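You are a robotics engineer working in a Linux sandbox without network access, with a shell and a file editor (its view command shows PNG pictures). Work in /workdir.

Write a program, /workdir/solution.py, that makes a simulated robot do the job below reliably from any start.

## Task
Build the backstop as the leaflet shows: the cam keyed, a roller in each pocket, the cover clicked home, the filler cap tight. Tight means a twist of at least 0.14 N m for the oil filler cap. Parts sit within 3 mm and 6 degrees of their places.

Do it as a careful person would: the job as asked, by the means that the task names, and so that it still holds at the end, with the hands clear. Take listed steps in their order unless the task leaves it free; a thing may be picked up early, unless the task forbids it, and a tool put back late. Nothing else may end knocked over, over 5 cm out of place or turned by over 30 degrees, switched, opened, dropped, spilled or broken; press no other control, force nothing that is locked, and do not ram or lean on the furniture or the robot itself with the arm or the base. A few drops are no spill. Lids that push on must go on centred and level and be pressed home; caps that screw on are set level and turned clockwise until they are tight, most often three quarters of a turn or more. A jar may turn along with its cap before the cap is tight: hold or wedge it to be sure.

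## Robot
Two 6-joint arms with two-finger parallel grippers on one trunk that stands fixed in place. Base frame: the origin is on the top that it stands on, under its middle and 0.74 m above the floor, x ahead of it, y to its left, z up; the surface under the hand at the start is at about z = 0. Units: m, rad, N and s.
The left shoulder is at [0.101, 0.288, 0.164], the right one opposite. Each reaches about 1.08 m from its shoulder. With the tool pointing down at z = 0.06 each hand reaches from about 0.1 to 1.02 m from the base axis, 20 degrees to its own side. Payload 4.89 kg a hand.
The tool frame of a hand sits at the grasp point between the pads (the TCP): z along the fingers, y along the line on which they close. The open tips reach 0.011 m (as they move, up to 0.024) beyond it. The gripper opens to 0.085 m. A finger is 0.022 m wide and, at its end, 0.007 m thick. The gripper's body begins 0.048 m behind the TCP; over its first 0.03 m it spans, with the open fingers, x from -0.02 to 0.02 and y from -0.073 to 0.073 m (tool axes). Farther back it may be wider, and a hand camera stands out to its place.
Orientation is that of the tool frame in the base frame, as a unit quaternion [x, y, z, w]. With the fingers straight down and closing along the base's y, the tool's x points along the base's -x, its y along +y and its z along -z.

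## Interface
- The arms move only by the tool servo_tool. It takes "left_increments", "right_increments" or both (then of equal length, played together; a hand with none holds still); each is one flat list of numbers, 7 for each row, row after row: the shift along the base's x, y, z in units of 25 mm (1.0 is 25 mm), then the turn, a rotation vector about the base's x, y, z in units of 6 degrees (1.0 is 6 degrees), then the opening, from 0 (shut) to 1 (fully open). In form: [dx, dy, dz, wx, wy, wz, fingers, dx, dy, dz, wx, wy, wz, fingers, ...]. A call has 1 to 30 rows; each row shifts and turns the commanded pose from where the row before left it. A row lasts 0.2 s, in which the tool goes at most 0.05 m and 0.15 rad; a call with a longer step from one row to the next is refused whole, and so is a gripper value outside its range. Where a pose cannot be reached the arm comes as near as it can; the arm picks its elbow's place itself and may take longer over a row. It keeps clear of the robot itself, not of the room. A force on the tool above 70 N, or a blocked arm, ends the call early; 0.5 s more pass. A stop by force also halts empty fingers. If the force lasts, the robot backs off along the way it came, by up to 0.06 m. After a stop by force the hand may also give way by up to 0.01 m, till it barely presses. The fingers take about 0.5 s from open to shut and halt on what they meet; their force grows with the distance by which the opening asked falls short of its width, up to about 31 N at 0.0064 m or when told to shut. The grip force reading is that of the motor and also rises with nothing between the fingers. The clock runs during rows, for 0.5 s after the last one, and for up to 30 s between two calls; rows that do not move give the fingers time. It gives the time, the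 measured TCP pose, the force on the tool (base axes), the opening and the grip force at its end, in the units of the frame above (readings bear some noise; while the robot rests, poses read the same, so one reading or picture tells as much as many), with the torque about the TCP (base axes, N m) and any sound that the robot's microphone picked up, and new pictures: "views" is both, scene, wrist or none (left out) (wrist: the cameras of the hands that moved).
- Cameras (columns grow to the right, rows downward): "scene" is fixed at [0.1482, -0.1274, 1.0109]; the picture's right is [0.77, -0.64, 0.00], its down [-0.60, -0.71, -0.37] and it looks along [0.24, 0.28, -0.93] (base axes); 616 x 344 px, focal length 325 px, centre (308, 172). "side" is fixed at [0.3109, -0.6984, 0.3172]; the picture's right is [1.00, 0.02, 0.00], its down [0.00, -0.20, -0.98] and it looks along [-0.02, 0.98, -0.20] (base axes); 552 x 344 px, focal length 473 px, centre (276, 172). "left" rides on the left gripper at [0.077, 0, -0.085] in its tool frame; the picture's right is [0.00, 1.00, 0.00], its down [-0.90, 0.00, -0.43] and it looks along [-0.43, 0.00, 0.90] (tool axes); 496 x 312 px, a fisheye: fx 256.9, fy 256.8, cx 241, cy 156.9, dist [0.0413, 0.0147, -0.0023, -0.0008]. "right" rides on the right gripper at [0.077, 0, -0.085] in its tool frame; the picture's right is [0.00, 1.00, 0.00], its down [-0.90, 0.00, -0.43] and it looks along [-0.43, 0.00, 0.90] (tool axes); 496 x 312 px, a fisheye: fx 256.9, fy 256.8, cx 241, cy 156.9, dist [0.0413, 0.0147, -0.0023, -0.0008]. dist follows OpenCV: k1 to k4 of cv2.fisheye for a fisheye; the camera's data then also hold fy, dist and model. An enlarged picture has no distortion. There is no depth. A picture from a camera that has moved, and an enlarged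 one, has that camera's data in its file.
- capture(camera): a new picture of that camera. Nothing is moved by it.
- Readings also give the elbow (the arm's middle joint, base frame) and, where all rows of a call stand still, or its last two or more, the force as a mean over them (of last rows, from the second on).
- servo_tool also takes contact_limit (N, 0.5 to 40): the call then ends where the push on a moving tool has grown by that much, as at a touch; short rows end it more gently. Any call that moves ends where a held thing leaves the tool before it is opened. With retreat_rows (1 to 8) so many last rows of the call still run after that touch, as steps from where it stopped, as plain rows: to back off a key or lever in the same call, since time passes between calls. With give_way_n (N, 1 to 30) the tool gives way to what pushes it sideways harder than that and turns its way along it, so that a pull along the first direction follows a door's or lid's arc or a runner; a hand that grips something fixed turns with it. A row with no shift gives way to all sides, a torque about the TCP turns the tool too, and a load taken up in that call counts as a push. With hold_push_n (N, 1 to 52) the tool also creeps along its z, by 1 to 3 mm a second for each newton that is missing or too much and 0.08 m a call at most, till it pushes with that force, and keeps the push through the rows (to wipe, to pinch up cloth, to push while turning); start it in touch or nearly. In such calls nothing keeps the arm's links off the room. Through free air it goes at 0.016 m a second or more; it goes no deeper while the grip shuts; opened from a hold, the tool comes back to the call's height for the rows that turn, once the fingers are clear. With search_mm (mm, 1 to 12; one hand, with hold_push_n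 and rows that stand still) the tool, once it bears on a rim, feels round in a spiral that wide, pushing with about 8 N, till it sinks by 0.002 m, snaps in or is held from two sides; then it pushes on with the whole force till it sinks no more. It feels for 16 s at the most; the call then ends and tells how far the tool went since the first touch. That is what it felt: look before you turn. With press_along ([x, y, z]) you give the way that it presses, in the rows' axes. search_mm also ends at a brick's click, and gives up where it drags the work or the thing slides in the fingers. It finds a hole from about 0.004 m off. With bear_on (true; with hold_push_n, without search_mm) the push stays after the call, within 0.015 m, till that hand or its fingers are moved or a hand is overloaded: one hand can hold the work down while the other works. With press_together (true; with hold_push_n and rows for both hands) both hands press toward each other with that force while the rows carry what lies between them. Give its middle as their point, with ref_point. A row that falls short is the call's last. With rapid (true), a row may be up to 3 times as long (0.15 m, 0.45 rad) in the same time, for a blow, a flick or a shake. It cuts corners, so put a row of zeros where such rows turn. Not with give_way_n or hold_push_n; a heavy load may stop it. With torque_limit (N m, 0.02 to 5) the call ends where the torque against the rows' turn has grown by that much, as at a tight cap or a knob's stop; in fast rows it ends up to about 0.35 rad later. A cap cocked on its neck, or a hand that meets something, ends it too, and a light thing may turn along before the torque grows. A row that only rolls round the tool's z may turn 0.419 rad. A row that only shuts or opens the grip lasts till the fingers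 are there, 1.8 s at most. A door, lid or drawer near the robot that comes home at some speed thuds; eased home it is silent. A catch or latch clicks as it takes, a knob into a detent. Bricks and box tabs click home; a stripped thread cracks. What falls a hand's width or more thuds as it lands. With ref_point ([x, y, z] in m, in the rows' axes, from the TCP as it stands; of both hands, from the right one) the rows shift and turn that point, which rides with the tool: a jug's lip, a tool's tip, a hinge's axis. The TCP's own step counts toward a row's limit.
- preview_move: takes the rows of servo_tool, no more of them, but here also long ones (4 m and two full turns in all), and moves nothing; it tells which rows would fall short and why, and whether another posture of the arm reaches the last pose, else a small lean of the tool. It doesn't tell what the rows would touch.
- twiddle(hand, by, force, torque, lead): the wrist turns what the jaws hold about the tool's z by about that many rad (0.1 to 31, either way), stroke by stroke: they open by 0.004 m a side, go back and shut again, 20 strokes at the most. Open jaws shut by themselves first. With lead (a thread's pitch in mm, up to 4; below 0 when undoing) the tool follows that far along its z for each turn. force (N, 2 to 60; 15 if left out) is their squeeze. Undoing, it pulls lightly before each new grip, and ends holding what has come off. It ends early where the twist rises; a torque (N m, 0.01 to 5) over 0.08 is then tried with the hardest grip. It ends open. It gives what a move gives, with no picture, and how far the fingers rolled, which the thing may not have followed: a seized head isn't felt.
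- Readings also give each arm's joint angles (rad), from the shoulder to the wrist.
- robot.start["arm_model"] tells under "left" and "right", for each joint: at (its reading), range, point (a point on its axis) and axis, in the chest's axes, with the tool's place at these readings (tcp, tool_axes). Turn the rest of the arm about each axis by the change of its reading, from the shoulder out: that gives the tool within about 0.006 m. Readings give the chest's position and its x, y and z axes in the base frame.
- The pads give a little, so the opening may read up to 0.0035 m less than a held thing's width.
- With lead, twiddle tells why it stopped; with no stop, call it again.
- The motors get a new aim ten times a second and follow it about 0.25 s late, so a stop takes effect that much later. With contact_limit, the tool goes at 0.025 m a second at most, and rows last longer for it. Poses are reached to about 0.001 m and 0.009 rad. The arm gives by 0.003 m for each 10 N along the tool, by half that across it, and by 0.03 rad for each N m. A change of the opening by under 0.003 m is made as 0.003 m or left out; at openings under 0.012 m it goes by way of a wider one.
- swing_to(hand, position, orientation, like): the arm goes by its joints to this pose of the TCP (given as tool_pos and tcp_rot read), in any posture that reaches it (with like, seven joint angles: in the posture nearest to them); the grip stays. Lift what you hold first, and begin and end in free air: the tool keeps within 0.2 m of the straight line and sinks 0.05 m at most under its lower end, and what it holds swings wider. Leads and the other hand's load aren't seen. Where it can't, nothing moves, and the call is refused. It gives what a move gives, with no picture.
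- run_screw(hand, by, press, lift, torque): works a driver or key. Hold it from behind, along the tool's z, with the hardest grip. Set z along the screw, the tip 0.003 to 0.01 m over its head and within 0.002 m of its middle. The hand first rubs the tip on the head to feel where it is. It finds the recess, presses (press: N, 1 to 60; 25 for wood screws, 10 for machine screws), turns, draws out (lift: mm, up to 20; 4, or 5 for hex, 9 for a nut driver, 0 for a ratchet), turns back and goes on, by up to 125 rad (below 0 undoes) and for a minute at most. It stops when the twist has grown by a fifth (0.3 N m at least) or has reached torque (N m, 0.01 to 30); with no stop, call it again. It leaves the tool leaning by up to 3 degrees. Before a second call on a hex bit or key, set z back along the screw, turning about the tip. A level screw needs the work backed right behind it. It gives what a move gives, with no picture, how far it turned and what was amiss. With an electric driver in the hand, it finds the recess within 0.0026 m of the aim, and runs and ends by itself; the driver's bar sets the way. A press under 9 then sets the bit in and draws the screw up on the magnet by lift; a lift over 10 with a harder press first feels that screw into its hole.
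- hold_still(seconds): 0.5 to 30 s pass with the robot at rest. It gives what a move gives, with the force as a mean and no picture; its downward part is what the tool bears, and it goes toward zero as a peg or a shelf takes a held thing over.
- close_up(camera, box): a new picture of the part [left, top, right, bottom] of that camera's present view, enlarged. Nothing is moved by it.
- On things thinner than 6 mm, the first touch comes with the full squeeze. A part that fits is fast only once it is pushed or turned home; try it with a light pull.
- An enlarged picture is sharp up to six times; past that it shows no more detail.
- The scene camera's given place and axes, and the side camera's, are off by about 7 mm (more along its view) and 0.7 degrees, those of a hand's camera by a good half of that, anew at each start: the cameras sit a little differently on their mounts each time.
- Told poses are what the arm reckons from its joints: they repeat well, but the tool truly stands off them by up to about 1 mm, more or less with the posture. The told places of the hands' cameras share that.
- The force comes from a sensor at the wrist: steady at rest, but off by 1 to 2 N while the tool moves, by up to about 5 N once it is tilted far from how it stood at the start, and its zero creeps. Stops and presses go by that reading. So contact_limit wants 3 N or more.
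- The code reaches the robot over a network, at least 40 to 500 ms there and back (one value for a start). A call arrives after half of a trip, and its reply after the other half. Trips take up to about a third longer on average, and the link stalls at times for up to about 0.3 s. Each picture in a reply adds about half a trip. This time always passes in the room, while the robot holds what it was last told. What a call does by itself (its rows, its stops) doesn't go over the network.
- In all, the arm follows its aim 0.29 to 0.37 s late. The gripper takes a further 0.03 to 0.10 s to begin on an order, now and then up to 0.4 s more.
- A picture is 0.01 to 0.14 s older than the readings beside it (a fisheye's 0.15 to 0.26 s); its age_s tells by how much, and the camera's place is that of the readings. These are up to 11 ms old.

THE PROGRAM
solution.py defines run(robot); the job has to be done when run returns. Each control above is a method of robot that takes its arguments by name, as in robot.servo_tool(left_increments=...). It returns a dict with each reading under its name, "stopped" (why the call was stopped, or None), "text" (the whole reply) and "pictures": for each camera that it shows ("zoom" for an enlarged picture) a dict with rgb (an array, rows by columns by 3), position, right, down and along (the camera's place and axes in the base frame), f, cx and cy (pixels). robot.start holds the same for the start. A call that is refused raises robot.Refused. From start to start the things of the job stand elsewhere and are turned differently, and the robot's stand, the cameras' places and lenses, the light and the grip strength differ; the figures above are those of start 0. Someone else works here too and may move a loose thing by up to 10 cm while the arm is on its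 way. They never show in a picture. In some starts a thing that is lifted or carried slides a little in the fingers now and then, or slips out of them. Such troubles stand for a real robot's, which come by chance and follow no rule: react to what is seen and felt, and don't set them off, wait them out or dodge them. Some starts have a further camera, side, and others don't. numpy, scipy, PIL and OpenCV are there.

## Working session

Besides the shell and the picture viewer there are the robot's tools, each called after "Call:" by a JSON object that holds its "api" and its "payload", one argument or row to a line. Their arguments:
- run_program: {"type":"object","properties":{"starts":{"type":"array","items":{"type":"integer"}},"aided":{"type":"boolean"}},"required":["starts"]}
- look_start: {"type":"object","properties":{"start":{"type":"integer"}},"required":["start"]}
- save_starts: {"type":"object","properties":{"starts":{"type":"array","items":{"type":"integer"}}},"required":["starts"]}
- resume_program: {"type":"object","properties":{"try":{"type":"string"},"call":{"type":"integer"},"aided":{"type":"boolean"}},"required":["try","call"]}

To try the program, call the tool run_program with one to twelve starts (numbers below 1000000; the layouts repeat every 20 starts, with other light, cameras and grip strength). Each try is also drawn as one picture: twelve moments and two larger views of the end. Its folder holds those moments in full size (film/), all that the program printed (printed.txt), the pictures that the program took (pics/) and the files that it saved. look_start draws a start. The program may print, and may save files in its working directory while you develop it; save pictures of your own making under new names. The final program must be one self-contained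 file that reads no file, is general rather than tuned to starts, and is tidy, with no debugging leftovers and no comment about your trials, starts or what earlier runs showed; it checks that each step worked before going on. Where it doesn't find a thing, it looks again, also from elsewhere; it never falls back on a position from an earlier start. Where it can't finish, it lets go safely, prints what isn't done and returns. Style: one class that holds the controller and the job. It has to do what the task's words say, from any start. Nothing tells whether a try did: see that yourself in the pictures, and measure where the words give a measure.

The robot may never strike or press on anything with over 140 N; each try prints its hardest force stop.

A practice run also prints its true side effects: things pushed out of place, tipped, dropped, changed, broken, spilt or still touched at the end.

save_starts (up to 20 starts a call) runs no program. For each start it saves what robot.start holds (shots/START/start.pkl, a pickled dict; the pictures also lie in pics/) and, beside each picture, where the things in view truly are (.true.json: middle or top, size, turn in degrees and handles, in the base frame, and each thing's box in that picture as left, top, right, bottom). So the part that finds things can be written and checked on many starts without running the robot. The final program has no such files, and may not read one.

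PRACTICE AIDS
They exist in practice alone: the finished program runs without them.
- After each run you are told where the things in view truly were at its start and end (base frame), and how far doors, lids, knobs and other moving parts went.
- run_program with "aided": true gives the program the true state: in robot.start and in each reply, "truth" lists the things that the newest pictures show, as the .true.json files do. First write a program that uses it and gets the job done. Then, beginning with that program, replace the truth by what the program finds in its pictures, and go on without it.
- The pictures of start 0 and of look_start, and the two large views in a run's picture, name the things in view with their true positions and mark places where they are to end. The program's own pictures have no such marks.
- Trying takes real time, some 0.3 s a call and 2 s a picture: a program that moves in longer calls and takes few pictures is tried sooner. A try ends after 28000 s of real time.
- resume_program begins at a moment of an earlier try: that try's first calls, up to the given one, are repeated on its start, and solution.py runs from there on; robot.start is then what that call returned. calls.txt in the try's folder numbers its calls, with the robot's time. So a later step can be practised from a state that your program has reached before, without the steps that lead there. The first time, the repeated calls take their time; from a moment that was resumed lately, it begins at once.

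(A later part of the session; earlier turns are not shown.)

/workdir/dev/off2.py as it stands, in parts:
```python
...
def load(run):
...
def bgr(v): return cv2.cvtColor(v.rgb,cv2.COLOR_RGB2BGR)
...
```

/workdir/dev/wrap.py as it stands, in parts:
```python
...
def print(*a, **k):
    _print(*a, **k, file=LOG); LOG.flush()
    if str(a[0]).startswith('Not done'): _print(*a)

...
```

```bash
cd /workdir/dev; sed -n 800,1199p main.py
```

```text
            self.update_map(view)
            found = self.measure(name, view, 0.025)
            if found is None or abs(found.at - at) < 6 * MM:
                break
            at = found.at
        return found

    def sees(self, arm, outline, foot, at, slack, angles=(0,)):
        """Whether a part with this outline stands at this height within `slack` of the place."""
        outline = outline + [0, 0, foot]
        view = self.look_down(arm, at, abs(outline[:, 0]).max() + 0.025)
        fits = [self.fit(view, outline, *match[1:])
                for match in self.matches(view, outline, at, 2 * slack, 0.25 * MM, 0.35, angles)[:1]]
        return any(share > 0.6 and abs(place - at) < slack for place, _, share in fits)

    # ------------------------------------------------------------------ handling the parts

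    def upright_grasps(self, arm, found):
        """Poses at which to take a standing part, each with the hold that it gives."""
        hold, yaws = self.PARTS[found.name].hold, self.yaws(arm, found.at)
        if found.name == "key":
            yaws = [yaw for yaw in wrap(found.angle, self.keyway, 90) + 180 * np.arange(-3, 4) if yaws[0] <= yaw <= yaws[-1]]
        if found.name == "cam":
            middle = self.heading(arm, self.housing)
            yaws = [yaw for yaw in yaws if abs(wrap(yaw + self.keyway - found.angle - middle)) < self.YAW_RANGE - 10]
        return {holding(hold, found.at, found.foot, yaw): hold for yaw in yaws}

    def tipped_grasps(self, arm, found):
        """The same for a tipped part: it is taken across its axis, so that a tilt stands it up."""
        part, grasps = self.PARTS[found.name], {}
        for forward, tilt in product((1, -1), range(-40, 61, 5)):
            yaw = wrap(found.angle + 90 - 90 * forward, self.heading(arm, found.at))
            tip = found.tip * (forward if found.name == "cap" else np.sign(tilt))
            lowest = (24 * MM - 11j * MM * np.sign(tilt)) * turn(tilt)
            offset = 21 * MM * turn(tilt)               # from the part's middle to the TCP: up + i * forward
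            offset += max(0.0, lowest.real + MM - part.width / 2 - offset.real)
            if tip and -40 <= tilt - tip <= 60:
                upright = offset / turn(tip)
                pose = Pose(found.at + offset.imag * turn(yaw), part.width / 2 + offset.real, yaw, tilt)
                grasps[pose] = Hold(-upright.imag, part.middle + upright.real, tilt - tip)
        return grasps

    def pick(self, arm, found):
        """Take a part from above and lift it. It is only pinched if it is tipped and hemmed in, if its
        footing isn't plain, or after two misses. Tells whether it is in the hand."""
        part, misses = self.PARTS[found.name], len(self.missed(found.at))
        self.forget(found.name, found.at)
        length, local = part.middle if found.tip else part.width / 2, (self.places() - found.at) / turn(found.angle)
        if found.tip:
            footprint = (abs(local.real) < length + 3 * MM) & (abs(local.imag) < part.width / 2 + 2.5 * MM)
        else:
            footprint = abs(local) < part.radius + 3 * MM
        self.mat |= footprint & (found.foot == 0)
        room, opening = self.room(footprint), part.width + part.play
        grasps = {} if found.foot is None else (self.tipped_grasps if found.tip else self.upright_grasps)(arm, found)
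        hemmed_in = bool(found.tip) and max(self.clearance(arm, pose, opening, room) for pose in grasps) < 0
        if grasps and hemmed_in == (misses >= 2):
            goal = self.choose(arm, [[pose._replace(z=pose.z + 0.025), pose] for pose in grasps], opening, 0.01, room)[1]
            self.grasp(arm, found, goal, grasps[goal])
        else:
            corners = np.add.outer([-length, length], [-0.5j * part.width, 0.5j * part.width]).ravel()
            self.pinch(arm, found.name, found.at + corners * turn(found.angle))
        if not arm.load and misses < 3:
            self.expect(found.name, found.at, 0.55)
        return arm.load is not None

    def grasp(self, arm, found, goal, hold):
        part = self.PARTS[found.name]
        arm.opening = part.width + part.play
        self.approach(arm, goal._replace(z=goal.z + 0.025))
        if self.lower(arm, goal.z, 6) < goal.z + 1.5 * MM:
            self.grip(arm, 0.0)
            if abs(self.reading(arm, "opening") - part.width) < 2.5 * MM:
                pose = self.measured(arm)
                hold = Hold(hold.ahead + ((goal.at - pose.at) / turn(pose.yaw)).real, hold.below + pose.z - goal.z, hold.tilt)
                arm.load = SimpleNamespace(name=found.name, width=part.width, least=part.width - 2.5 * MM, hold=hold,
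                                           radius=part.radius, angle=found.angle - pose.yaw, ready=not found.tip)
            else:
                self.grip(arm, part.width + part.play)
        if not arm.load:
            self.misses.append((found.at, goal.yaw))
        self.shift(arm, rise=0.03, step=0.01)

    def plan_pinch(self, arm, name, points):
        """The pose at which the fingers get deepest on both sides of a stray part, and its width there."""
        at, options = points.mean(), []
        edge = np.r_[np.linspace(-12, 12, 7) + 24.5j, 12 + 1j * np.arange(0, 24, 4), -12 + 1j * np.arange(0, 24, 4)] * MM
        for yaw, tilt in product(self.yaws(arm, at, 15), (0, 35)):
            extent = np.ptp(((points - at) / turn(yaw)).imag)
            width = min(extent, self.PARTS[name].span)
            sweep = np.outer([1, -1], np.linspace(width / 2 - 2 * MM, width / 2 + 14 * MM, 8)).ravel()
            fingers = orientation(Pose(0, 0, yaw, tilt)).apply([(e.real, y, e.imag) for e in edge for y in sweep])
            places, heights = fingers[:, 0] + 1j * fingers[:, 1], fingers[:, 2]
            deepest = places[heights < heights.min() + 0.1 * MM].mean()
            again = sum(abs(wrap(yaw - other, period=180)) < 25 for other in self.missed(at))
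            for aside in np.arange(-8, 9, 2) * MM:
                place = at + aside * turn(yaw) - deepest
                pose = Pose(place, (self.ground(place + places) - heights).max() + 0.5 * MM, yaw, tilt)
                cost = pose.z + heights.min() + 0.3 * extent + (0.4 + tilt / 30) * abs(aside) + (tilt / 7 + 8 * again) * MM
                options.append((cost + 2e-6 * abs(yaw - arm.pose.yaw), pose, width))
        widths, room = {pose: width for _, pose, width in sorted(options, key=lambda option: option[0])}, self.room()
        clear = ([pose._replace(z=pose.z + 0.045), pose] for pose, width in widths.items()
                 if self.clearance(arm, pose, width + 12 * MM, room, fingers=False) > 0)
        pose = self.first_reachable(arm, clear)[1]
        return pose, widths[pose]

    def pinch(self, arm, name, points):
        """Take hold of a stray part anyhow, only to move it to a free spot. Tells whether it is in the hand."""
        goal, width = self.plan_pinch(arm, name, points)
        arm.opening = opening = width + 12 * MM
        self.approach(arm, goal._replace(z=goal.z + 0.045))
        if self.lower(arm, goal.z, 5) > goal.z + 1.5 * MM:
            self.shift(arm, rise=self.finger_reach(width) - self.finger_reach(opening) + self.LEAST_SHIFT)
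        self.grip(arm, 0.0)
        stuck = self.reading(arm, "opening") < 4 * MM or self.shift(arm, rise=0.04, step=5 * MM, contact_limit=20)
        if stuck or self.reading(arm, "opening") < 4 * MM:
            self.misses.append((points.mean(), goal.yaw))
            self.grip(arm, opening)
            self.shift(arm, rise=0.04, step=0.01)
        else:
            arm.load = SimpleNamespace(name=name, width=self.reading(arm, "opening"), least=4 * MM, ready=False,
                                       hold=Hold(0.0, 0.05, goal.tilt), radius=max(self.PARTS[name].radius, 0.018))
        return arm.load is not None

    def let_go(self, arm, play):
        width, arm.load = arm.load.width, None
        self.grip(arm, width + play)
        self.shift(arm, rise=0.03, step=0.01)

    def put_down(self, arm):
        """Stand the held part on a bare spot of the mat near by, to be taken afresh from there."""
        load, room = arm.load, self.room()
        places, space = self.places()[::12, ::12], room[::12, ::12] - load.radius
        spots = (space > 0.03) & (abs(places - arm.base) > 0.28) & (abs(places.imag) < 0.4) & (places.real > 0.12)
        order = np.argsort((abs(places - arm.pose.at) - 2 * np.minimum(space, 0.06))[spots])
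        for at in places[spots][order][:40]:
            options = [[holding(load.hold, at, foot, yaw) for foot in (0.02, 0)] for yaw in self.yaws(arm, at, 20)]
            options = [poses for poses in options if self.clearance(arm, poses[1], load.width, room) > 0.008]
            with suppress(self.OutOfReach):
                above, goal = self.choose(arm, options, load.width, 0.025, room)
                self.make_way(arm, at)
                self.travel(arm, above)
                self.lower(arm, goal.z - 0.035, 4)
                self.let_go(arm, 12 * MM)
                self.expect(load.name, at, 2.0)
                return
        raise RuntimeError(f"there is no room to put the {load.name} down")

    def take(self, name):
        """Find a part and pick it up. Gives the arm that holds it."""
        for at, points in islice(self.search(name), 40):
            for arm in self.arms_for(at):
                with suppress(self.OutOfReach):
                    found = self.inspect(arm, name, at)
                    if self.pick(arm, found) if found else points is not None and self.pinch(arm, name, points):
                        return arm
                    break
        raise RuntimeError(f"no {name} was found within reach")

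    def fetch(self, name):
        """Get a part into a hand, upright; one that has fallen is stood up first. Gives the arm."""
        for _ in range(8):
            arm = self.take(name)
            if arm.load.ready:
                return arm
            self.put_down(arm)
        raise RuntimeError(f"the {name} won't stand up")

    def insert(self, arm, at, yaw, start, seat, slack, force):
        """Bring the held part over its place and lower its foot from `start` to `seat`, feeling round
        where it bears more than `slack` too early. Tells whether it got there."""
        above, goal = (holding(arm.load.hold, at, foot, yaw) for foot in (start, seat))
        for aside in (0, *(0.9 * MM * turn(yaw + np.array([0, 180, 90, 270])))):
            self.approach(arm, above._replace(at=above.at + aside))
            if self.lower(arm, goal.z, force) < goal.z + slack:
                return True
            self.move(arm, arm.pose._replace(z=above.z), step=0.01)
        return False

    def press(self, arm, at, yaw, top, force, opening=0.0):
        """Press with the fingertips on something whose top should be at this height. Gives how much
        higher it is."""
        level = top + self.finger_reach(opening)
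        self.travel(arm, Pose(at, level + 0.025, yaw))
        self.grip(arm, opening)
        height = self.lower(arm, level - force / self.STIFFNESS - 2 * MM, force)
        self.shift(arm, rise=0.025, step=0.01)
        return height - level

    # ------------------------------------------------------------------ the job

    def get_bearings(self):
        for arm in self.arms:
            self.move(arm, arm.pose._replace(z=max(arm.pose.z, 0.36)))
        for arm in sorted(self.arms, key=lambda arm: -arm.side * arm.pose.at.imag):
            self.park(arm)
        views = self.survey()
        for arm in self.arms:
            chroma = np.concatenate([view.chroma[::8, ::8].ravel() for view in views if view.arm is arm])
            green = chroma[(chroma.real > 0.04) & (chroma.imag > 0.04)]
            arm.mat = complex(np.median(green.real), np.median(green.imag))
        found = [(share, at) for view in views for share, at, _ in self.matches(view, self.HOUSING, view.at, 0.2, MM, 0.6)
                 if self.mat_around(view, at, 25 * MM, 0.045) < 0.3 < self.mat_around(view, at, 0.095, 0.0)]
        if not found:
            raise RuntimeError("the housing wasn't found")
        self.housing = max(found, key=lambda match: match[0])[1]
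        self.map_bench(views)
        from_above = [view for arm in self.arms[::-1] for view in self.calibrate(arm)[::3]]
        self.housing = np.mean([arm.housing for arm in self.arms])
        self.keyway = self.find_keyway(from_above)
        self.map_bench(views)
        for view in views:
            self.first_views[view.arm.name, view.at] = view
            self.spot(view)

    def map_bench(self, views):
        """Map the bare mat. Where it ends ahead, the leaflet's slope begins."""
        self.mat[:] = False
        for view in views:
            self.update_map(view)
        mat = ndimage.binary_opening(self.mat, np.ones((7, 7))) | (abs(self.places() - self.housing) < 0.07)
        ends = np.where(mat, self.places().real, -1).max(axis=0)
        self.leaflet = ndimage.minimum_filter1d(np.where(ends > 0.35, ends, 0.6), 15)

    def install(self, name, put_in, secure):
        """Fetch a part, put it in and make sure of it. One that won't go in is taken afresh."""
        before, self.misses = self.overview(self.at_work), []
        for _ in range(8):
            with suppress(self.Dropped):
                arm = self.fetch(name)
                put_in(arm)
                if arm.load:
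                    self.put_down(arm)
                elif secure(arm):
                    return
            self.clear_housing(name, before)
            if secure(self.at_work):
                return
        raise RuntimeError(f"the {name} didn't go in")

    def clear_housing(self, name, before):
        """Move a part that has fallen onto the housing or its plate to a free spot."""
        arm = before.arm
        for _ in range(8):
            strays = self.strays(name, before, self.overview(arm), 0.1)
            strays = [points for points in strays if self.ground(points).any()]
            if not strays:
                return
            with suppress(self.Dropped, self.OutOfReach):
                if self.pinch(arm, name, strays[0]):
                    self.put_down(arm)
                    return self.make_way(arm, self.housing)

    def put_cam(self, arm):
        yaw = wrap(self.keyway - arm.load.angle, self.heading(arm, self.housing))
        if self.insert(arm, arm.housing, yaw, 60 * MM, 16 * MM, 8 * MM, 8):
            self.let_go(arm, 7 * MM)

    def secure_cam(self, arm):
        return self.sees(arm, self.CAM, 18 * MM, arm.housing, 2 * MM, self.keyway + np.arange(-6, 7))

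    def key_yaw(self, arm):
        """The yaw nearest to the present one at which the fingers close across the keyway."""
        middle = self.heading(arm, self.housing)
        yaws = [yaw for yaw in wrap(self.keyway + np.array([0, 180]), middle) if abs(yaw - middle) < self.YAW_RANGE]
        return min(yaws, key=lambda yaw: abs(yaw - arm.pose.yaw))

    def put_key(self, arm):
        seat = arm.housing + self.KEY_SEAT * turn(self.keyway)
        if self.insert(arm, seat, self.key_yaw(arm), 60 * MM, 31 * MM, 10 * MM, 5):
            self.let_go(arm, 6 * MM)

    def secure_key(self, arm):
        self.stack = 60 * MM
        beside = arm.housing + (self.KEY_SEAT + 9 * MM) * turn(self.keyway)     # so as to miss the shaft
        return any(abs(self.press(arm, beside, self.key_yaw(arm), 59.7 * MM, force)) < 2 * MM for force in (12, 25))

    def roller_seat(self, arm, pocket):
        return arm.housing + self.ROLLER_SEAT * turn(self.keyway + pocket)

    def put_roller(self, arm):
        self.pockets.sort(key=lambda pocket: abs(self.roller_seat(arm, pocket) - arm.pose.at))
        seat = self.roller_seat(arm, self.pockets[0])
        inward = np.angle(arm.housing - seat, deg=True)
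        for skew in sorted(range(-20, 21, 5), key=abs):
            yaw = wrap(inward + skew, self.heading(arm, self.housing))
            foot = (25.4 + 0.08 * abs(skew)) * MM
            if self.reachable(arm, [holding(arm.load.hold, seat, z, yaw) for z in (0.06, foot)]):
                if self.insert(arm, seat, yaw, 50 * MM, foot, 2.5 * MM, 5):
                    self.let_go(arm, 4 * MM)
                return

    def secure_roller(self, arm):
        for pocket in self.pockets:
            if self.sees(arm, self.ROLLER_TOP, 18.5 * MM, self.roller_seat(arm, pocket), 3 * MM):
                self.pockets.remove(pocket)
                return True
        return False

    def free_yaw(self, arm):
        return np.clip(arm.pose.yaw, *self.yaws(arm, self.housing)[[0, -1]])

    def put_cover(self, arm):
        if self.insert(arm, arm.housing, self.free_yaw(arm), 63 * MM, 45.3 * MM, 4 * MM, 10):
            self.let_go(arm, 10 * MM)

    def secure_cover(self, arm):
        self.stack = 73 * MM
        return self.sees(arm, self.COVER, 45.5 * MM, arm.housing, 3 * MM) and self.click_home(arm, 0.0)

    def click_home(self, arm, opening):
        """Press on the cover's hub till its catch is heard."""
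        for force in (38, 40, 40):
            if not self.latched:
                self.press(arm, arm.housing, self.free_yaw(arm), 71.3 * MM, force, opening)
        return self.latched

    def twist(self, arm):
        """The torque against a clockwise turn, at rest."""
        self.call(self.robot.hold_still, seconds=0.5)
        return self.reading(arm, "torque")[2]

    def screw(self, arm):
        """Give the cap three quarters of a turn under a light push. Tells whether it was braked."""
        self.shift(arm, rise=-7 / self.STIFFNESS)
        return self.shift(arm, yaw=-270, swing=9.1, torque_limit=0.07)

    def put_cap(self, arm):
        if self.insert(arm, arm.housing, self.heading(arm, self.housing) + 135, 77 * MM, 65 * MM, 5.5 * MM, 4):
            self.screw(arm)
            self.let_go(arm, 10 * MM)

    def tighten(self, arm, zero):
        """Turn on in short steps till the cap is hard on its seat. Gives the twist that it took."""
        self.shift(arm, rise=-6 / self.STIFFNESS)
        twists = [0.0, 0.0]
        while len(twists) < 14 and np.median(twists[-3:]) < 1.7 * self.TIGHT:
            self.shift(arm, yaw=-4.0, swing=1.5)
            twists.append(self.reading(arm, "torque")[2] - zero)
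        return np.median(twists[-3:])

    def secure_cap(self, arm):
        """Screw the cap in, stroke by stroke, and tighten it once it is braked."""
        self.stack = 93 * MM
        view = self.look_down(arm, arm.housing, 0.04)
        if np.mean(self.sample(view, view.chroma.real, arm.housing + 12 * MM * turn(np.arange(36) * 10), 0.09) < -0.3) < 0.8:
            return False
        width, start = self.PARTS["cap"].width, Pose(arm.housing, 102 * MM, self.heading(arm, self.housing) + 135)
        self.travel(arm, start._replace(z=0.125))
        braked = tight = False
        for _ in range(12):
            arm.opening = width + 10 * MM
            self.move(arm, *[start._replace(z=start.z + 6 * MM)] * 2, swing=22)
            for rise in (3 * MM, 0):
                self.trim(arm, 0.7)
                self.move(arm, *[start._replace(z=start.z + rise)] * 2)
            zero = np.mean([self.twist(arm) for _ in range(3)])
            self.grip(arm, width + 2 * MM)
            self.grip(arm, 0.0)
            if braked:
                braked, tight = False, self.tighten(arm, zero) > 1.3 * self.TIGHT
            else:
                braked = self.screw(arm) or self.twist(arm) - zero > 0.11
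            self.grip(arm, width + 10 * MM)
            self.move(arm, arm.pose._replace(z=start.z + 6 * MM))
            if tight:
                break
        if not self.click_home(arm, width + 10 * MM):
            raise RuntimeError("the cover has come off its catch")
        if not tight or self.press(arm, arm.housing, self.free_yaw(arm), 86.8 * MM, 6) > 2 * MM:
            raise RuntimeError("the cap won't screw home")
        return True

    def withdraw(self):
        """Put down whatever is held and take the hands clear."""
        for arm in sorted(self.arms, key=lambda arm: arm is not self.at_work):
            with suppress(RuntimeError, self.robot.Refused):
                if arm.load:
                    self.put_down(arm)
            with suppress(RuntimeError, self.robot.Refused):
                if not arm.load:
                    self.grip(arm, max(arm.opening, 0.04))
                self.park(arm, arm.stowed)

    def run(self):
        steps = [("cam", self.put_cam, self.secure_cam), ("key", self.put_key, self.secure_key),
                 *[("roller", self.put_roller, self.secure_roller)] * len(self.POCKETS),
                 ("cover", self.put_cover, self.secure_cover), ("cap", self.put_cap, self.secure_cap)]
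        try:
            self.get_bearings()
            while steps:
                self.install(*steps[0])
                del steps[0]
        except (RuntimeError, self.robot.Refused) as error:
            print(f"Not done: {', '.join(step[0] for step in steps)} ({error}).")
        self.withdraw()


def run(robot):
    BackstopBuilder(robot).run()
```

```bash
cd /workdir/dev; cat wrap.py; cat mk.sh lg.sh ed.py res.py; cat x6.py; cat off2.py
```

```text
import pickle, time, traceback, zlib, base64
RESUME = None
INJECT = {}
WHERE = (0.0, 1.0)
def SCRIPT(b): b.run()
np.set_printoptions(precision=2, suppress=True, linewidth=200)
_print = print
LOG = open('log.txt', 'w'); TRACE = open('trace.txt', 'w')
def print(*a, **k):
    _print(*a, **k, file=LOG); LOG.flush()
    if str(a[0]).startswith('Not done'): _print(*a)

class Spy:
    def __init__(s, robot):
        s.r = robot; s.start = robot.start; s.Refused = robot.Refused; s.n = 0; s.truth = None; s.last = 'left'; s.drop = None; s.rng = np.random.default_rng(int(robot.start['pictures']['left']['rgb'].sum()))
    def __getattr__(s, name):
        f = getattr(s.r, name)
        def call(**k):
            s.n += 1
            if name == 'servo_tool' and s.drop:
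                arm, goal, left = s.drop; key = arm.name + '_increments'
                if key in k and arm.load:
                    rows = np.array(k[key]).reshape(-1, 7); p = np.array(s.b.state[arm.name + '_tool_pos']) + np.cumsum(rows[:, :3], 0) * 0.025
                    near = np.nonzero(abs(p[:, 0] + 1j * p[:, 1] - goal) <= left)[0]
                    if len(near):
                        i = max(0, near[0] - 1); rows = np.vstack([rows, np.zeros((5, 7))])[:min(30, i + 7)]
                        rows[i:i + 4, 6] = (arm.load.width + 0.006) / 0.085; k[key] = [float(x) for x in rows.ravel()]; s.drop = None
                        print(f'   [{s.n}] INJECT {arm.load.name} at', c(complex(*p[near[0], :2]) - s.b.housing), 'from housing, z', round(p[near[0], 2] * 1000))
                        o = f(**k); o = s.r.servo_tool(**{key: [0.0] * 28}); s.n += 1; o['stopped'] = 'injected'; return o
            o = f(**k)
            if name not in ('preview_move', 'close_up', 'capture'):
                for h in ('left', 'right'):
                    if h + '_increments' in k or (name != 'servo_tool' and h == s.last):
                        s.last = h; a = [x for x in s.b.arms if x.name == h][0]
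                        rot = (Rotation.from_quat(o[h + '_tcp_rot']) * a.aim[1].inv()).as_rotvec(degrees=True)
                        _print(s.n, f"{o['clock']:.1f}", name[:5], h[0], len(k.get(h + '_increments', [])) // 7, {x: y for x, y in k.items() if 'incr' not in x}, 'aim', a.aim[0] * 1000, round(a.pose.yaw, 1), round(a.pose.tilt, 1),
                               'err', (np.array(o[h + '_tool_pos']) - a.aim[0]) * 1000, rot, 'F', o[h + '_ft_force'], 'T', o[h + '_torque'], 'o', o[h + '_opening'], 'STOP' if o['stopped'] else '', file=TRACE); TRACE.flush()
            if o.get('truth'): s.truth = o['truth']
            if o.get('stopped') and 'as much as was asked' not in o['stopped']: print(f"   [{s.n}] {o.get('clock')} STOP {name}: {str(o['stopped'])[:90]}")
            for line in o['text'].split('\n'):
                if 'heard' in line: print(f"   [{s.n}] {line[:150]}")
            if name == 'preview_move' and 'fall short' in o['text']: print(f"   [{s.n}] preview: {o['text'][:160]!r}")
            return o
        return call

def c(z): return f"({z.real*1000:.1f},{z.imag*1000:.1f})"

class Debug(BackstopBuilder):
    views = []; tag = ''; fresh = False
    def say(s, *a): print(f"[{s.robot.n}] t={s.state['clock']:.0f}", *a)
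    def make_view(s, arm, shot, tool, at):
        v = BackstopBuilder.make_view(arm, shot, tool, at)
        s.views.append(dict(shot, hand=arm.name, tool_pos=tool, at=at, mount=arm.mount.copy(), floor=arm.floor, mat=arm.mat, tag=s.tag, n=s.robot.n,
                            housing=arm.housing, hold=arm.load and tuple(arm.load.hold), pose=tuple(s.measured(arm)), keyway=s.keyway, truth=s.robot.truth, opening=float(s.reading(arm, 'opening'))))
        return v
    def calibrate(s, arm):
        s.tag = 'housing'; m = arm.mount.copy(); v = super().calibrate(arm)
        s.say('calib', arm.name, (arm.mount - m) * 1000, c(arm.housing), round(arm.floor * 1000, 2)); return v
    def wide_look(s, *a):
        s.tag = 'survey'; return super().wide_look(*a)
    def get_bearings(s):
        super().get_bearings(); s.say('keyway', round(s.keyway, 2), [(x.name, c(x.at), round(float(x.share), 2)) for x in s.sightings if x.share > .5])
    def inspect(s, arm, name, at):
        s.tag = name; f = super().inspect(arm, name, at); s.tag = name + '_after'
        s.say('inspect', arm.name, name, c(at), '->', f and (c(f.at), round(float(f.angle), 1), f.tip, f.foot)); return f
    def pick(s, arm, found):
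        r = super().pick(arm, found); s.say('pick', found.name, r, 'yaw', round(arm.pose.yaw), 'tilt', round(arm.pose.tilt), 'open', s.reading(arm, 'opening')); return r
    def pinch(s, arm, name, points):
        r = super().pinch(arm, name, points); s.say('pinch', name, r, 'at', c(points.mean() - s.housing), 'n', len(points) // 2, 'yaw', round(arm.pose.yaw), 'tilt', round(arm.pose.tilt), 'z', round(arm.pose.z * 1000 - 40), 'open', s.reading(arm, 'opening'))
        if not r: s.where(name)
        return r
    def overview(s, arm):
        old, s.tag = s.tag, 'overview'; v = super().overview(arm); s.tag = old; return v
    def put_down(s, arm):
        h = arm.load.hold; super().put_down(arm); s.say('put_down', c(s.sightings[-1].at), 'tcp z', round(arm.pose.z * 1000 - 30), 'yaw', round(arm.pose.yaw), 'tilt', round(arm.pose.tilt), 'foot', round((arm.pose.z - 0.03 - h.below) * 1000, 1))
    def press(s, arm, *a):
        r = super().press(arm, *a); s.say('press', round(a[2] * 1000, 1), a[3], 'proud', round(r * 1000, 1)); return r
    def fit(s, *a):
        s.last_fit = r = super().fit(*a); return r
    def sees(s, arm, outline, foot, at, *a):
        s.last_fit = None; r = super().sees(arm, outline, foot, at, *a); f = s.last_fit
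        s.say('sees', r, f and (c(f[0] - at), round(float(f[1]), 1), round(float(f[2]), 2))); return r
    def tighten(s, arm, zero):
        y = arm.pose.yaw; r = super().tighten(arm, zero); s.say('tighten', round(r, 3), round(y - arm.pose.yaw), s.reading(arm, 'torque')[2], s.reading(arm, 'ft_force')); return r
    def screw(s, arm):
        p = s.measured(arm); r = super().screw(arm); q = s.measured(arm); s.say('screw', r, round(p.z * 1000, 1), round((p.z - q.z) * 1000, 1), round(p.yaw - arm.pose.yaw), s.reading(arm, 'torque')[2]); return r
    def move(s, arm, *a, **k):
        name = arm.load and arm.load.name
        try: return super().move(arm, *a, **k)
        except s.Dropped: s.say('DROPPED at', c(s.measured(arm).at), round(s.measured(arm).z * 1000)); s.where(name); raise
    def where(s, name):
        s.robot.hold_still(seconds=2.0); T = {}
        for cam in ('scene', s.at_work.name):
            for t in s.robot.capture(camera=cam).get('truth') or []: T[t['name'], tuple(t['centre'])] = t
        for t in T.values():
            if name + ' ' in t['name'] + ' ' and (name != 'roller' or t['tilt'] > 3 or abs(complex(*t['centre'][:2]) - s.housing) < 0.09 and abs(t['centre'][2] - 0.031) > 0.002):
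                d = complex(*t['centre'][:2]) - s.housing
                print('      truth', t['name'], 'from housing', c(d), 'r', round(abs(d) * 1000), 'z', t['centre'][2], 'tilt', t['tilt'], 'yaw', t['yaw'])
    def insert(s, arm, *a, **k):
        spy = s.robot
        if s.fresh and spy.rng.random() < INJECT.get(arm.load.name, 0):
            way = abs(arm.pose.at - a[0]); spy.drop = arm, a[0] - arm.load.hold.ahead * turn(a[1]), (0.002 + way * spy.rng.uniform(*WHERE) if WHERE[1] > 0.5 else spy.rng.uniform(*WHERE))
        s.fresh = False
        r = super().insert(arm, *a, **k); s.say('insert', r, 'foot', round((s.measured(arm).z - arm.load.hold.below) * 1000, 1), 'open', s.reading(arm, 'opening'), 'F', s.reading(arm, 'ft_force')); return r
    def install(s, name, *a):
        s.checkpoint(); s.fresh = True
        s.say('install', name); return super().install(name, *a)
    def checkpoint(s):
        d = {k: v for k, v in s.__dict__.items() if k not in ('robot', 'state', 'at_work', 'first_views')}
        d['arms'] = [SimpleNamespace(**dict(vars(a), pose=tuple(a.pose), lens=dict(a.lens, rgb=np.zeros_like(a.lens['rgb'])))) for a in s.arms]
        try: pickle.dump(d, open(f'state_{s.robot.n}.pkl', 'wb'))
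        except Exception as e: print('no checkpoint', e)
    def snap(s, arm, tag):
        old, s.tag = s.tag, tag; p = s.measured(arm)
        s.picture(arm, p.at + arm.load.hold.ahead * turn(p.yaw), p.z - arm.load.hold.below + 0.02, 0.045); s.tag = old

def run(robot):
    spy = Spy(robot)
    if RESUME:
        b = Debug.__new__(Debug); b.robot = spy; b.state = robot.start; b.__dict__.update(pickle.loads(zlib.decompress(base64.b64decode(RESUME)))); spy.n = RESUME_N
        for a in b.arms: a.pose = Pose(*a.pose)
        b.at_work = b.arms[0]; b.latched = getattr(b, 'latched', False); b.first_views = {}
    else:
        b = Debug(spy)
    spy.b = b
    try:
        SCRIPT(b)
    except Exception:
        print(traceback.format_exc()); _print(traceback.format_exc()[-90:])
    finally:
        b.say('end'); pickle.dump(dict(views=b.views), open('data.pkl', 'wb'))
#!/bin/bash
# mk.sh ['extra python']
cd /workdir; cat dev/main.py dev/wrap.py > solution.py; echo "$1" >> solution.py; python -m py_compile solution.py && echo built
#!/bin/bash
# lg.sh run start... : the log without routine lines
r=$1; shift; for s in "$@"; do echo "== $s"; grep -v "preview\|checkpoint\|calib\|keyway\|screw\|left the tool\|heard\|torque grew\|insert True\|sees \|inspect.*-> (\|INJECT\| press " /workdir/runs/${r}_start$s/log.txt | awk '/truth/{ if (seen[$0]++) next } {print}' | sed -e 's/^\[\([0-9]*\)\] t=[0-9]* /\1 /' -e 's/from housing //' -e 's/clutch //' -e 's/ yaw [-0-9.]*//' -e 's/\([0-9]\)\.[0-9]\([,)]\)/\1\2/g' -e 's/inspect \(left\|right\) [a-z]* \(.*\) -> None/no\2/' -e 's/pick [a-z]* True tilt \([-0-9]*\).*/got t\1/' -e 's/put_down \([^ ]*\).*tilt \([-0-9]*\).*/down\1t\2/' -e 's/ *truth [a-z ]*/=/' -e 's/DROPPED.*/DROP/' | cut -c1-100 | tr '\n' '|' | sed 's/|[0-9]* install/\ninstall/g'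 | cut -c1-${W:-900}; echo; done
s=open('main.py').read()
def rep(a,b,n=1):
    global s
    assert s.count(a)==n,(s.count(a),a)
    s=s.replace(a,b)
def between(a,b,new):
    global s
    i=s.index(a); j=s.index(b,i); s=s[:i]+new+s[j:]
def save(): open('main.py','w').write(s); import py_compile; py_compile.compile('main.py',doraise=True)
"""res.py run call 'code' : build solution.py that resumes from the state saved at that call"""
import sys,zlib,base64,textwrap
run,n,code=sys.argv[1:4]
blob=base64.b64encode(zlib.compress(open(f'/workdir/runs/{run}/state_{n}.pkl','rb').read())).decode()
if code.endswith('.py'): code=open(code).read()
else: code='def SCRIPT(b):\n'+textwrap.indent(code,'    ')
open('/workdir/solution.py','w').write(open('/workdir/dev/main.py').read()+open('/workdir/dev/wrap.py').read()+f'\nRESUME={blob!r}\nRESUME_N={n}\n'+code+'\n')
print('built',len(blob))
def SCRIPT(b):
    b.get_bearings(); b.install('cam', b.put_cam, b.secure_cam); b.stack = 0.06
    k = int(b.robot.rng.integers(3))
    for i in range(5):
        y = (0.9, 0.4, -0.1)[(i + k) % 3]
        b.ROLLER_SEAT = (28.55 + 1j * y) * MM
        try:
            arm = b.fetch('roller'); b.put_roller(arm)
        except b.Dropped: continue
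        if arm.load: b.put_down(arm); print('RESULT', y, 'blocked'); continue
        p = b.pockets.pop(0); seat = b.roller_seat(arm, p)
        b.tag = 'trial'; b.sees(arm, b.ROLLER_TOP, 18.5 * MM, seat, 4 * MM); f = b.last_fit
        t = min((t for t in b.robot.truth if 'roller' in t['name']), key=lambda t: abs(complex(*t['centre'][:2]) - seat))
        print('RESULT', y, arm.name, f and c((f[0] - arm.housing) / turn(b.keyway + p)), t['tilt'], t['centre'][2])
"""load debug-run views"""
import sys,pickle,glob,time; sys.path.insert(0,'/workdir/dev')
from main import *
from mont import mont
np.set_printoptions(precision=2,suppress=True,linewidth=200)
def load(run):
    run=run if run.startswith('/') else '/workdir/runs/'+run
    d=pickle.load(open(run+'/data.pkl','rb')); s=int(run.split('start')[-1])%20
    st=pickle.load(open(f'/workdir/shots/{s}/start.pkl','rb'))
    b=BackstopBuilder(SimpleNamespace(start=st)); A={a.name:a for a in b.arms}; views=[]
    for v in d['views']:
        a=A[v['hand']]
        if v['housing'] is not None: a.mount,a.floor,a.housing,a.mat=v['mount'],v['floor'],v['housing'],v['mat']; b.housing=v['housing']; b.keyway=v['keyway']
        w=b.make_view(a,v,np.array(v['tool_pos']),v['at']); w.tag=v['tag']; w.rgb=v['rgb']; w.raw=v; w.n=v['n']; views.append(w)
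    return b,views
def bgr(v): return cv2.cvtColor(v.rgb,cv2.COLOR_RGB2BGR)
def draw(b,v,outline,at,angle=0,im=None,col=(0,0,255)):
    im=bgr(v) if im is None else im
    for p in b.project(v,xyz(at+outline[:,0]*turn(angle),outline[:,2])): cv2.circle(im,tuple(np.rint(p*8).astype(int)),8,col,-1,shift=3)
    return im
```

```bash
cd /workdir/runs; for d in 035_*; do echo $d $(grep -c "sees False" $d/log.txt); done; grep -n "tilt 3[01]" 035_*/log.txt | head; cat 036_*/log.txt | grep RESULT
```

```text
035_start410 1
035_start411 11
035_start412 16
035_start413 16
035_start414 4
035_start411/log.txt:37:[308] t=478 pick roller True yaw -71 tilt 30 open 0.012
035_start411/log.txt:46:[361] t=542 pick roller True yaw 4 tilt 30 open 0.012
035_start411/log.txt:52:[393] t=584 pick roller True yaw -95 tilt 30 open 0.012
035_start411/log.txt:58:[427] t=636 pick roller True yaw -24 tilt 30 open 0.0116
035_start411/log.txt:64:[462] t=690 pick roller True yaw -88 tilt 30 open 0.012
035_start411/log.txt:95:[674] t=984 pick roller True yaw -97 tilt 30 open 0.0116
035_start411/log.txt:154:[1114] t=1598 pick roller True yaw 45 tilt 30 open 0.012
035_start412/log.txt:20:[167] t=295 pick roller True yaw 52 tilt 30 open 0.012
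035_start412/log.txt:26:[197] t=342 pick roller True yaw 83 tilt 30 open 0.0115
035_start412/log.txt:35:[241] t=403 pick roller True yaw 86 tilt 30 open 0.0115
RESULT 0.9 left (28.8,0.6) 0 0.031
RESULT 0.4 left (29.0,0.5) 0 0.031
RESULT -0.1 right (28.5,0.4) 0 0.031
RESULT 0.9 right (28.6,1.2) 0 0.031
RESULT 0.4 right (28.9,1.6) 0 0.031
RESULT 0.9 left (28.0,0.5) 0 0.031
RESULT 0.4 left (28.7,0.8) 0 0.031
RESULT -0.1 right (28.6,0.4) 0 0.031
RESULT 0.9 right (29.0,1.7) 0 0.031
RESULT 0.4 left (28.8,0.7) 0 0.031
RESULT -0.1 left (28.7,-0.1) 0 0.031
RESULT 0.9 left (28.6,0.8) 0 0.031
RESULT 0.4 right (28.2,-0.0) 0 0.031
RESULT -0.1 right (28.2,-0.8) 0 0.031
RESULT 0.9 left (29.0,0.4) 0 0.031
RESULT 0.4 left (28.8,-3.3) 0 0.031
RESULT -0.1 left (28.7,-1.9) 0 0.031
RESULT 0.9 right (28.7,0.5) 0 0.031
RESULT 0.4 right (28.6,0.5) 0 0.031
```

```bash
cd /workdir/runs; sed -n 60,80p 035_start411/log.txt | cut -c1-200; grep -n "tilt 3[01]\.\?[0-9]* yaw" 035_*/log.txt | head -3; cat ../shots/0/pics/*left*.true.json | head -c 1500
```

```text
[443] t=660 sees True ('(-0.3,0.3)', 8.0, 1.0)
no checkpoint Can't pickle <class '<run_path>.Pose'>: import of module '<run_path>' failed
[443] t=660 install roller
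[453] t=679 inspect right roller (426.0,-207.0) -> ('(426.2,-206.8)', -0.0, 0.0, 0.0)
[462] t=690 pick roller True yaw -88 tilt 30 open 0.012
   [464] INJECT roller at (21.0,-24.0) from housing, z 115
[466] t=698 DROPPED at (348.1,66.8) 131
      truth clutch roller from housing (51.0,-128.8) r 138 z 0.006 tilt 90 yaw -59.0
[478] t=709 sees False None
[483] t=713 sees False None
[490] t=726 inspect left roller (214.6,199.3) -> None
[495] t=729 inspect left roller (204.5,181.4) -> None
[500] t=734 inspect left roller (245.6,180.1) -> None
[505] t=738 inspect left roller (200.0,161.1) -> None
[510] t=742 inspect left roller (200.4,140.9) -> None
[517] t=756 inspect left roller (80.8,-252.7) -> None
[526] t=776 inspect right roller (288.6,-266.1) -> None
[567] t=841 inspect left roller (363.0,179.0) -> None
[576] t=853 pinch roller False at (24.2,126.4) n 106 yaw 15 tilt 0 z 68 open 0.0208
      truth clutch roller from housing (51.0,-128.8) r 138 z 0.006 tilt 90 yaw -59.0
[584] t=860 inspect left roller (358.8,164.0) -> None
{"time_s": 0.0, "things": [{"name": "star cam", "centre": [0.223, 0.116, 0.017], "size": [0.069, 0.067, 0.034], "yaw": -158.0, "tilt": 0, "foot_top_z": [0.0, 0.034], "box": [5, -119, 78, -50]}, {"name": "black shaft key", "centre": [0.43, 0.215, 0.022], "size": [0.008, 0.008, 0.036], "yaw": -90.0, "tilt": 0, "foot_top_z": [0.004, 0.04], "box": [83, 17, 100, 27]}, {"name": "clutch roller", "centre": [0.317, 0.142, 0.013], "size": [0.012, 0.012, 0.026], "yaw": -21.0, "tilt": 0, "foot_top_z": [0.0, 0.026], "box": [42, -48, 65, -28]}, {"name": "clutch roller", "centre": [0.364, -0.114, 0.013], "size": [0.012, 0.012, 0.026], "yaw": -168.0, "tilt": 0, "foot_top_z": [0.0, 0.026], "box": [-47, 15, -29, 33]}, {"name": "clutch roller", "centre": [0.454, -0.109,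 0.013], "size": [0.012, 0.012, 0.026], "yaw": 81.0, "tilt": 0, "foot_top_z": [0.0, 0.026], "box": [-36, 62, -22, 73]}, {"name": "clutch roller", "centre": [0.238, -0.015, 0.013], "size": [0.012, 0.012, 0.026], "yaw": -175.0, "tilt": 0, "foot_top_z": [0.0, 0.026], "box": [-26, -68, 2, -39]}, {"name": "clutch roller", "centre": [0.27, -0.01, 0.013], "size": [0.012, 0.012, 0.026], "yaw": 18.0, "tilt": 0, "foot_top_z": [0.0, 0.026], "box": [-23, -51, 3, -26]}, {"name": "backstop cover", "centre": [0.346, 0.44, 0.014], "size": [0.084, 0.084, 0.027], "yaw": -85.0, "tilt": 0, "foot_top_z": [0.0, 0.027], "box": [213, -74, 277, -18]}, {"name": "oil filler cap", "centre": [0.32, 0.204, 0.012], "size": [0.03, 0.03, 0.023], "yaw": 171.0, "t
```

```bash
cd /workdir/runs; grep -n "truth clutch roller.*tilt [23][0-9]" 035_*/log.txt | awk '!s[substr($0,index($0,"truth"))]++' | head -5;  for d in 035_start412 035_start413; do grep -n -B6 -A1 "sees False" $d/log.txt | head -40 | cut -c1-150; done
```

```text
24-[181] t=316 install roller
25-[190] t=331 inspect left roller (462.0,71.0) -> ('(462.3,70.1)', 0.0, 0.0, 0.0)
26-[197] t=342 pick roller True yaw 83 tilt 30 open 0.0115
27-   [199] INJECT roller at (76.8,15.0) from housing, z 116
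28-[201] t=352 DROPPED at (402.8,57.4) 146
29-      truth clutch roller from housing (79.3,41.0) r 89 z 0.006 tilt 90 yaw 174.0
30:[213] t=370 sees False None
31:[218] t=375 sees False None
32:[223] t=380 sees False None
33:[228] t=385 sees False None
34-[233] t=391 inspect left roller (172.0,45.0) -> ('(172.2,44.5)', -0.0, 0.0, 0.0)
35-[241] t=403 pick roller True yaw 86 tilt 30 open 0.0115
36-   [243] 406.4 STOP servo_tool: stopped in row 9 (left hand): the held thing left the tool; the commanded pose is now the 
37-[244] t=408 DROPPED at (276.4,36.0) 145
38-      truth clutch roller from housing (-94.7,-32.0) r 100 z 0.006 tilt 90 yaw 129.0
39-      truth clutch roller from housing (79.3,41.0) r 89 z 0.006 tilt 90 yaw 174.0
40:[256] t=422 sees False None
41:[261] t=427 sees False None
42:[266] t=432 sees False None
43:[271] t=438 sees False None
44-[278] t=452 inspect right roller (196.0,-99.0) -> ('(196.0,-98.6)', 0.0, 0.0, 0.0)
--
52-[323] t=518 pick roller True yaw -38 tilt 30 open 0.012
53-   [325] INJECT roller at (-13.4,-50.2) from housing, z 115
54-[327] t=524 DROPPED at (228.7,-134.2) 145
55-      truth clutch roller from housing (-128.7,-100.0) r 163 z 0.006 tilt 90 yaw -179.0
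56-      truth clutch roller from housing (-94.7,-32.0) r 100 z 0.006 tilt 90 yaw 129.0
57-      truth clutch roller from housing (79.3,41.0) r 89 z 0.006 tilt 90 yaw 174.0
58:[339] t=541 sees False None
59:[344] t=546 sees False None
60:[349] t=551 sees False None
61-[356] t=566 inspect right roller (56.0,246.8) -> None
--
77-[497] t=838 pick roller True yaw 38 tilt -40 open 0.012
78-[503] t=850 put_down (164.0,20.0) tcp z 27 yaw 63 tilt 50 foot 1.0
79-[508] t=856 inspect left roller (164.0,20.0) -> ('(164.2,19.8)', -0.0, 0.0, 0.0)
80-[515] t=867 pick roller True yaw 68 tilt 30 open 0.012
81-   [517] INJECT roller at (-53.0,-23.2) from housing, z 115
82-[519] t=874 DROPPED at (346.7,21.7) 133
83:[533] t=897 sees False None
19-[166] t=278 pick roller True yaw 146 tilt 30 open 0.0116
20-   [168] INJECT roller at (70.8,79.8) from housing, z 116
21-[170] t=287 DROPPED at (448.1,161.9) 145
22-      truth clutch roller from housing (65.6,74.8) r 99 z 0.006 tilt 90 yaw 65.0
23-[184] t=312 pinch roller True at (60.6,68.2) n 372 yaw 48 tilt 0 z 25 open 0.0276
24-[190] t=323 put_down (500.0,20.0) tcp z 26 yaw 31 tilt 0 foot -24.2
25:[195] t=328 sees False None
26:[200] t=333 sees False None
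27:[205] t=338 sees False None
28:[210] t=343 sees False None
29:[215] t=348 sees False None
30-[225] t=358 inspect left roller (500.0,20.0) -> ('(506.4,25.4)', -42.7, 90.0, 0.0)
--
42-[290] t=470 install roller
43-[300] t=488 inspect right roller (222.0,-55.0) -> ('(220.9,-57.1)', 0.0, 0.0, 0.0)
44-[310] t=501 pick roller True yaw -83 tilt 30 open 0.012
45-   [312] INJECT roller at (-43.1,-34.9) from housing, z 115
46-[314] t=510 DROPPED at (369.7,81.3) 133
47-      truth clutch roller from housing (-141.4,-59.2) r 153 z 0.006 tilt 90 yaw 128.0
48:[326] t=527 sees False None
49:[331] t=531 sees False None
50:[336] t=536 sees False None
51:[341] t=541 sees False None
52-   [343] preview: "right hand would fall short: row 6, 7, 8 (row 6: the arm would meet the robot's body; short by 0.034 m and 0.0 rad; no clear pos
--
61-   [391] INJECT roller at (24.8,-32.2) from housing, z 115
62-[393] t=623 DROPPED at (412.3,92.3) 145
63-      truth clutch roller from housing (45.6,-33.2) r 56 z 0.016 tilt 90 yaw -46.0
64-      truth clutch roller from housing (-141.4,-59.2) r 153 z 0.006 tilt 90 yaw 128.0
65-[411] t=657 pinch roller True at (47.6,-33.0) n 174 yaw -46 tilt 0 z 41 open 0.026
66-[417] t=668 put_down (236.0,68.0) tcp z 31 yaw -45 tilt 0 foot -18.7
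67:[422] t=674 sees False None
68:[427] t=678 sees False None
69:[432] t=683 sees False None
70-[439] t=697 inspect left roller (236.0,68.0) -> ('(234.4,72.6)', 45.6, 90.0, 0.0)
--
82-[496] t=788 inspect right roller (379.0,-224.0) -> ('(379.7,-224.1)', 0.0, 0.0, 0.0)
83-[506] t=802 pick roller True yaw 1 tilt 30 open 0.012
84-   [508] INJECT roller at (19.2,-46.4) from housing, z 116
85-[510] t=812 DROPPED at (413.4,83.2) 145
```

```bash
cd /workdir/runs; grep -n -A1 "insert True" 035_*/log.txt | grep -B1 "sees False" | cut -c1-170; ls 035_start411 | head -30
```

```text
035_start411/log.txt:96:[682] t=996 insert True foot 25.4 open 0.0116 F [-0.6 -1.3  1.3]
035_start411/log.txt-97-[689] t=1003 sees False None
calls.txt
data.pkl
film
film.png
log.txt
pics
printed.txt
solution.py
state_111.pkl
state_1129.pkl
state_288.pkl
state_375.pkl
state_407.pkl
state_443.pkl
state_82.pkl
trace.txt
```

```bash
cd /workdir/runs; sed -n 88,104p 035_start411/log.txt | cut -c1-170; awk '$1>=668 && $1<=686' 035_start411/trace.txt | cut -c1-220
```

```text
[626] t=919 pinch roller True at (51.5,-129.1) n 2 yaw 64 tilt 0 z 25 open 0.012
[626] t=919 pick roller True yaw 64 tilt 0 open 0.012
[632] t=929 put_down (404.0,-220.0) tcp z 26 yaw 71 tilt 0 foot -24.2
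[642] t=938 inspect right roller (404.0,-220.0) -> ('(404.8,-212.1)', 70.4, 90.0, 0.0)
[652] t=952 pick roller True yaw 70 tilt -40 open 0.0116
[659] t=967 put_down (452.0,-268.0) tcp z 25 yaw -97 tilt 50 foot -1.1
[664] t=971 inspect right roller (452.0,-268.0) -> ('(452.8,-268.2)', 0.0, 0.0, 0.0)
[674] t=984 pick roller True yaw -97 tilt 30 open 0.0116
[682] t=996 insert True foot 25.4 open 0.0116 F [-0.6 -1.3  1.3]
[689] t=1003 sees False None
[694] t=1007 sees False None
[709] t=1027 pinch roller False at (9.5,25.3) n 317 yaw -114 tilt 35 z 73 open 0.034
      truth clutch roller from housing (8.0,27.2) r 28 z 0.032 tilt 149 yaw -96.0
[727] t=1050 pinch roller False at (9.5,25.2) n 313 yaw -84 tilt 0 z 77 open 0.0348
      truth clutch roller from housing (8.0,27.2) r 28 z 0.032 tilt 149 yaw -96.0
[745] t=1076 pinch roller False at (9.5,25.3) n 318 yaw 36 tilt 0 z 77 open 0.0328
      truth clutch roller from housing (8.0,27.2) r 28 z 0.032 tilt 149 yaw -96.0
668 975.7 servo r 2 {} aim [ 452.27 -272.18   77.15] -97.3 30.0 err [ 0.23 -0.22  0.35] [-0.2  -0.1  -0.13] F [-0.5, -1.7, 0.7] T [0.18, -0.01, -0.02] o 0.0216 
669 976.8 servo r 2 {} aim [ 452.27 -272.18   75.15] -97.3 30.0 err [ 0.23 -0.22  0.15] [-0.2  -0.1  -0.13] F [0.0, -1.7, 1.1] T [0.15, 0.07, 0.01] o 0.0216 
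670 977.9 servo r 2 {} aim [ 452.27 -272.18   73.15] -97.3 30.0 err [0.53 0.68 0.15] [0.16 0.24 0.38] F [0.1, -1.9, 0.8] T [0.2, 0.06, 0.02] o 0.0216 
671 979.1 servo r 2 {} aim [ 452.27 -272.18   71.15] -97.3 30.0 err [ 0.23 -0.22 -0.15] [ 0.18  0.23 -0.21] F [0.7, -0.9, 1.5] T [0.02, 0.15, 0.04] o 0.0216 
672 981.2 servo r 7 {'contact_limit': 6} aim [ 452.27 -272.18   46.15] -97.3 30.0 err [ 0.43 -0.42 -0.55] [ 0.12 -0.3  -0.1 ] F [-0.5, -2.4, 1.3] T [0.24, -0.01, 0.01] o 0.0216 
673 982.4 servo r 1 {} aim [ 452.27 -272.18   46.15] -97.3 30.0 err [ 0.43 -0.42 -0.45] [ 0.12 -0.3  -0.1 ] F [0.5, -2.2, 1.8] T [0.2, 0.1, 0.09] o 0.0116 
674 983.7 servo r 3 {} aim [ 452.27 -272.18   76.15] -97.3 30.0 err [ 0.03 -0.42 -0.55] [ 0.12 -0.3  -0.1 ] F [-0.3, -1.3, 0.4] T [0.13, 0.04, -0.03] o 0.0116 
676 988.5 servo r 20 {} aim [348.29  67.58 103.7 ] -109.7 30.0 err [ 0.81  0.42 -0.3 ] [ 0.16 -0.14  0.32] F [-0.1, -1.7, 0.8] T [0.18, 0.09, 0.03] o 0.0116 
677 989.6 hold_ r 0 {'seconds': 0.5} aim [348.29  67.58 103.7 ] -109.7 30.0 err [ 0.61  0.42 -0.4 ] [ 0.01 -0.11  0.31] F [-0.2, -1.5, 0.7] T [0.16, 0.07, 0.02] o 0.0116 
678 990.7 servo r 2 {} aim [348.29  67.58 101.7 ] -109.7 30.0 err [ 0.41  0.32 -0.8 ] [ 0.03 -0.12 -0.28] F [0.1, -1.7, 1.4] T [0.14, 0.11, 0.04] o 0.0116 
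679 991.9 servo r 2 {} aim [348.29  67.58  99.7 ] -109.7 30.0 err [0.51 0.52 0.2 ] [ 0.03 -0.12 -0.28] F [-0.3, -1.8, 1.2] T [0.14, 0.06, 0.02] o 0.0116 
680 993.0 servo r 2 {} aim [348.29  67.58  97.7 ] -109.7 30.0 err [ 0.11 -0.48  0.1 ] [ 0.01 -0.11  0.31] F [0.2, -1.6, 0.6] T [0.16, 0.12, 0.05] o 0.0116 
681 994.1 servo r 2 {} aim [348.29  67.58  95.7 ] -109.7 30.0 err [-0.49  0.72 -0.  ] [ 0.01 -0.11  0.31] F [0.4, -1.8, 0.4] T [0.2, 0.13, 0.07] o 0.0116 
682 996.3 servo r 7 {'contact_limit': 5} aim [348.29  67.58  71.1 ] -109.7 30.0 err [ 0.31 -0.08 -0.  ] [ 0.09 -0.08 -0.17] F [-0.6, -1.3, 1.3] T [0.09, 0.03, -0.02] o 0.0116 
683 997.4 servo r 1 {} aim [348.29  67.58  71.1 ] -109.7 30.0 err [ 0.51 -0.18 -0.  ] [ 0.29  0.33 -0.24] F [-0.5, -1.8, 2.1] T [0.12, 0.06, -0.01] o 0.0156 
684 999.0 servo r 4 {} aim [348.29  67.58 101.1 ] -109.7 30.0 err [ 0.41 -0.38  0.4 ] [ 0.29  0.33 -0.24] F [-0.1, -1.5, 0.8] T [0.15, 0.07, 0.02] o 0.0156 
685 1000.3 servo r 1 {} aim [348.29  67.58 101.1 ] -109.7 30.0 err [ 0.41 -0.38  0.4 ] [ 0.29  0.33 -0.24] F [-0.2, -1.6, 0.4] T [0.19, 0.06, 0.01] o 0.06 
```

```bash
cd /workdir/dev; cat mont.py; python - <<'E'
from off2 import *
b,V=load('035_start411')
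ims=[bgr(v) for v in V if 660<v.n<712]
print([(v.n,v.tag,v.rgb.shape) for v in V if 660<v.n<712])
ims=[cv2.resize(i,(500,500)) for i in ims]
cv2.imwrite('/workdir/dev/o.png',np.hstack(ims[:3]))
E
```

```text
import sys,cv2,numpy as np
def mont(files,cols,out,scale=1.0,labels=None):
    ims=[cv2.imread(f) if isinstance(f,str) else f for f in files]
    ims=[cv2.resize(i,None,fx=scale,fy=scale,interpolation=cv2.INTER_CUBIC if scale>1 else cv2.INTER_AREA) if scale!=1 else i.copy() for i in ims]
    h=max(i.shape[0] for i in ims); w=max(i.shape[1] for i in ims)
    rows=(len(ims)+cols-1)//cols
    M=np.zeros((h*rows,w*cols,3),np.uint8)
    for k,i in enumerate(ims):
        if labels is not None: cv2.putText(i,str(labels[k]),(4,16),0,0.55,(0,255,255),2)
        M[k//cols*h:k//cols*h+i.shape[0],k%cols*w:k%cols*w+i.shape[1]]=i
    cv2.imwrite(out,M)
if __name__=='__main__':
    mont(sys.argv[4:],int(sys.argv[2]),sys.argv[1],float(sys.argv[3]))
[(664, 'roller', (496, 496, 3)), (689, 'roller_after', (496, 496, 3)), (694, 'roller_after', (496, 496, 3)), (698, 'overview', (496, 496, 3))]
```

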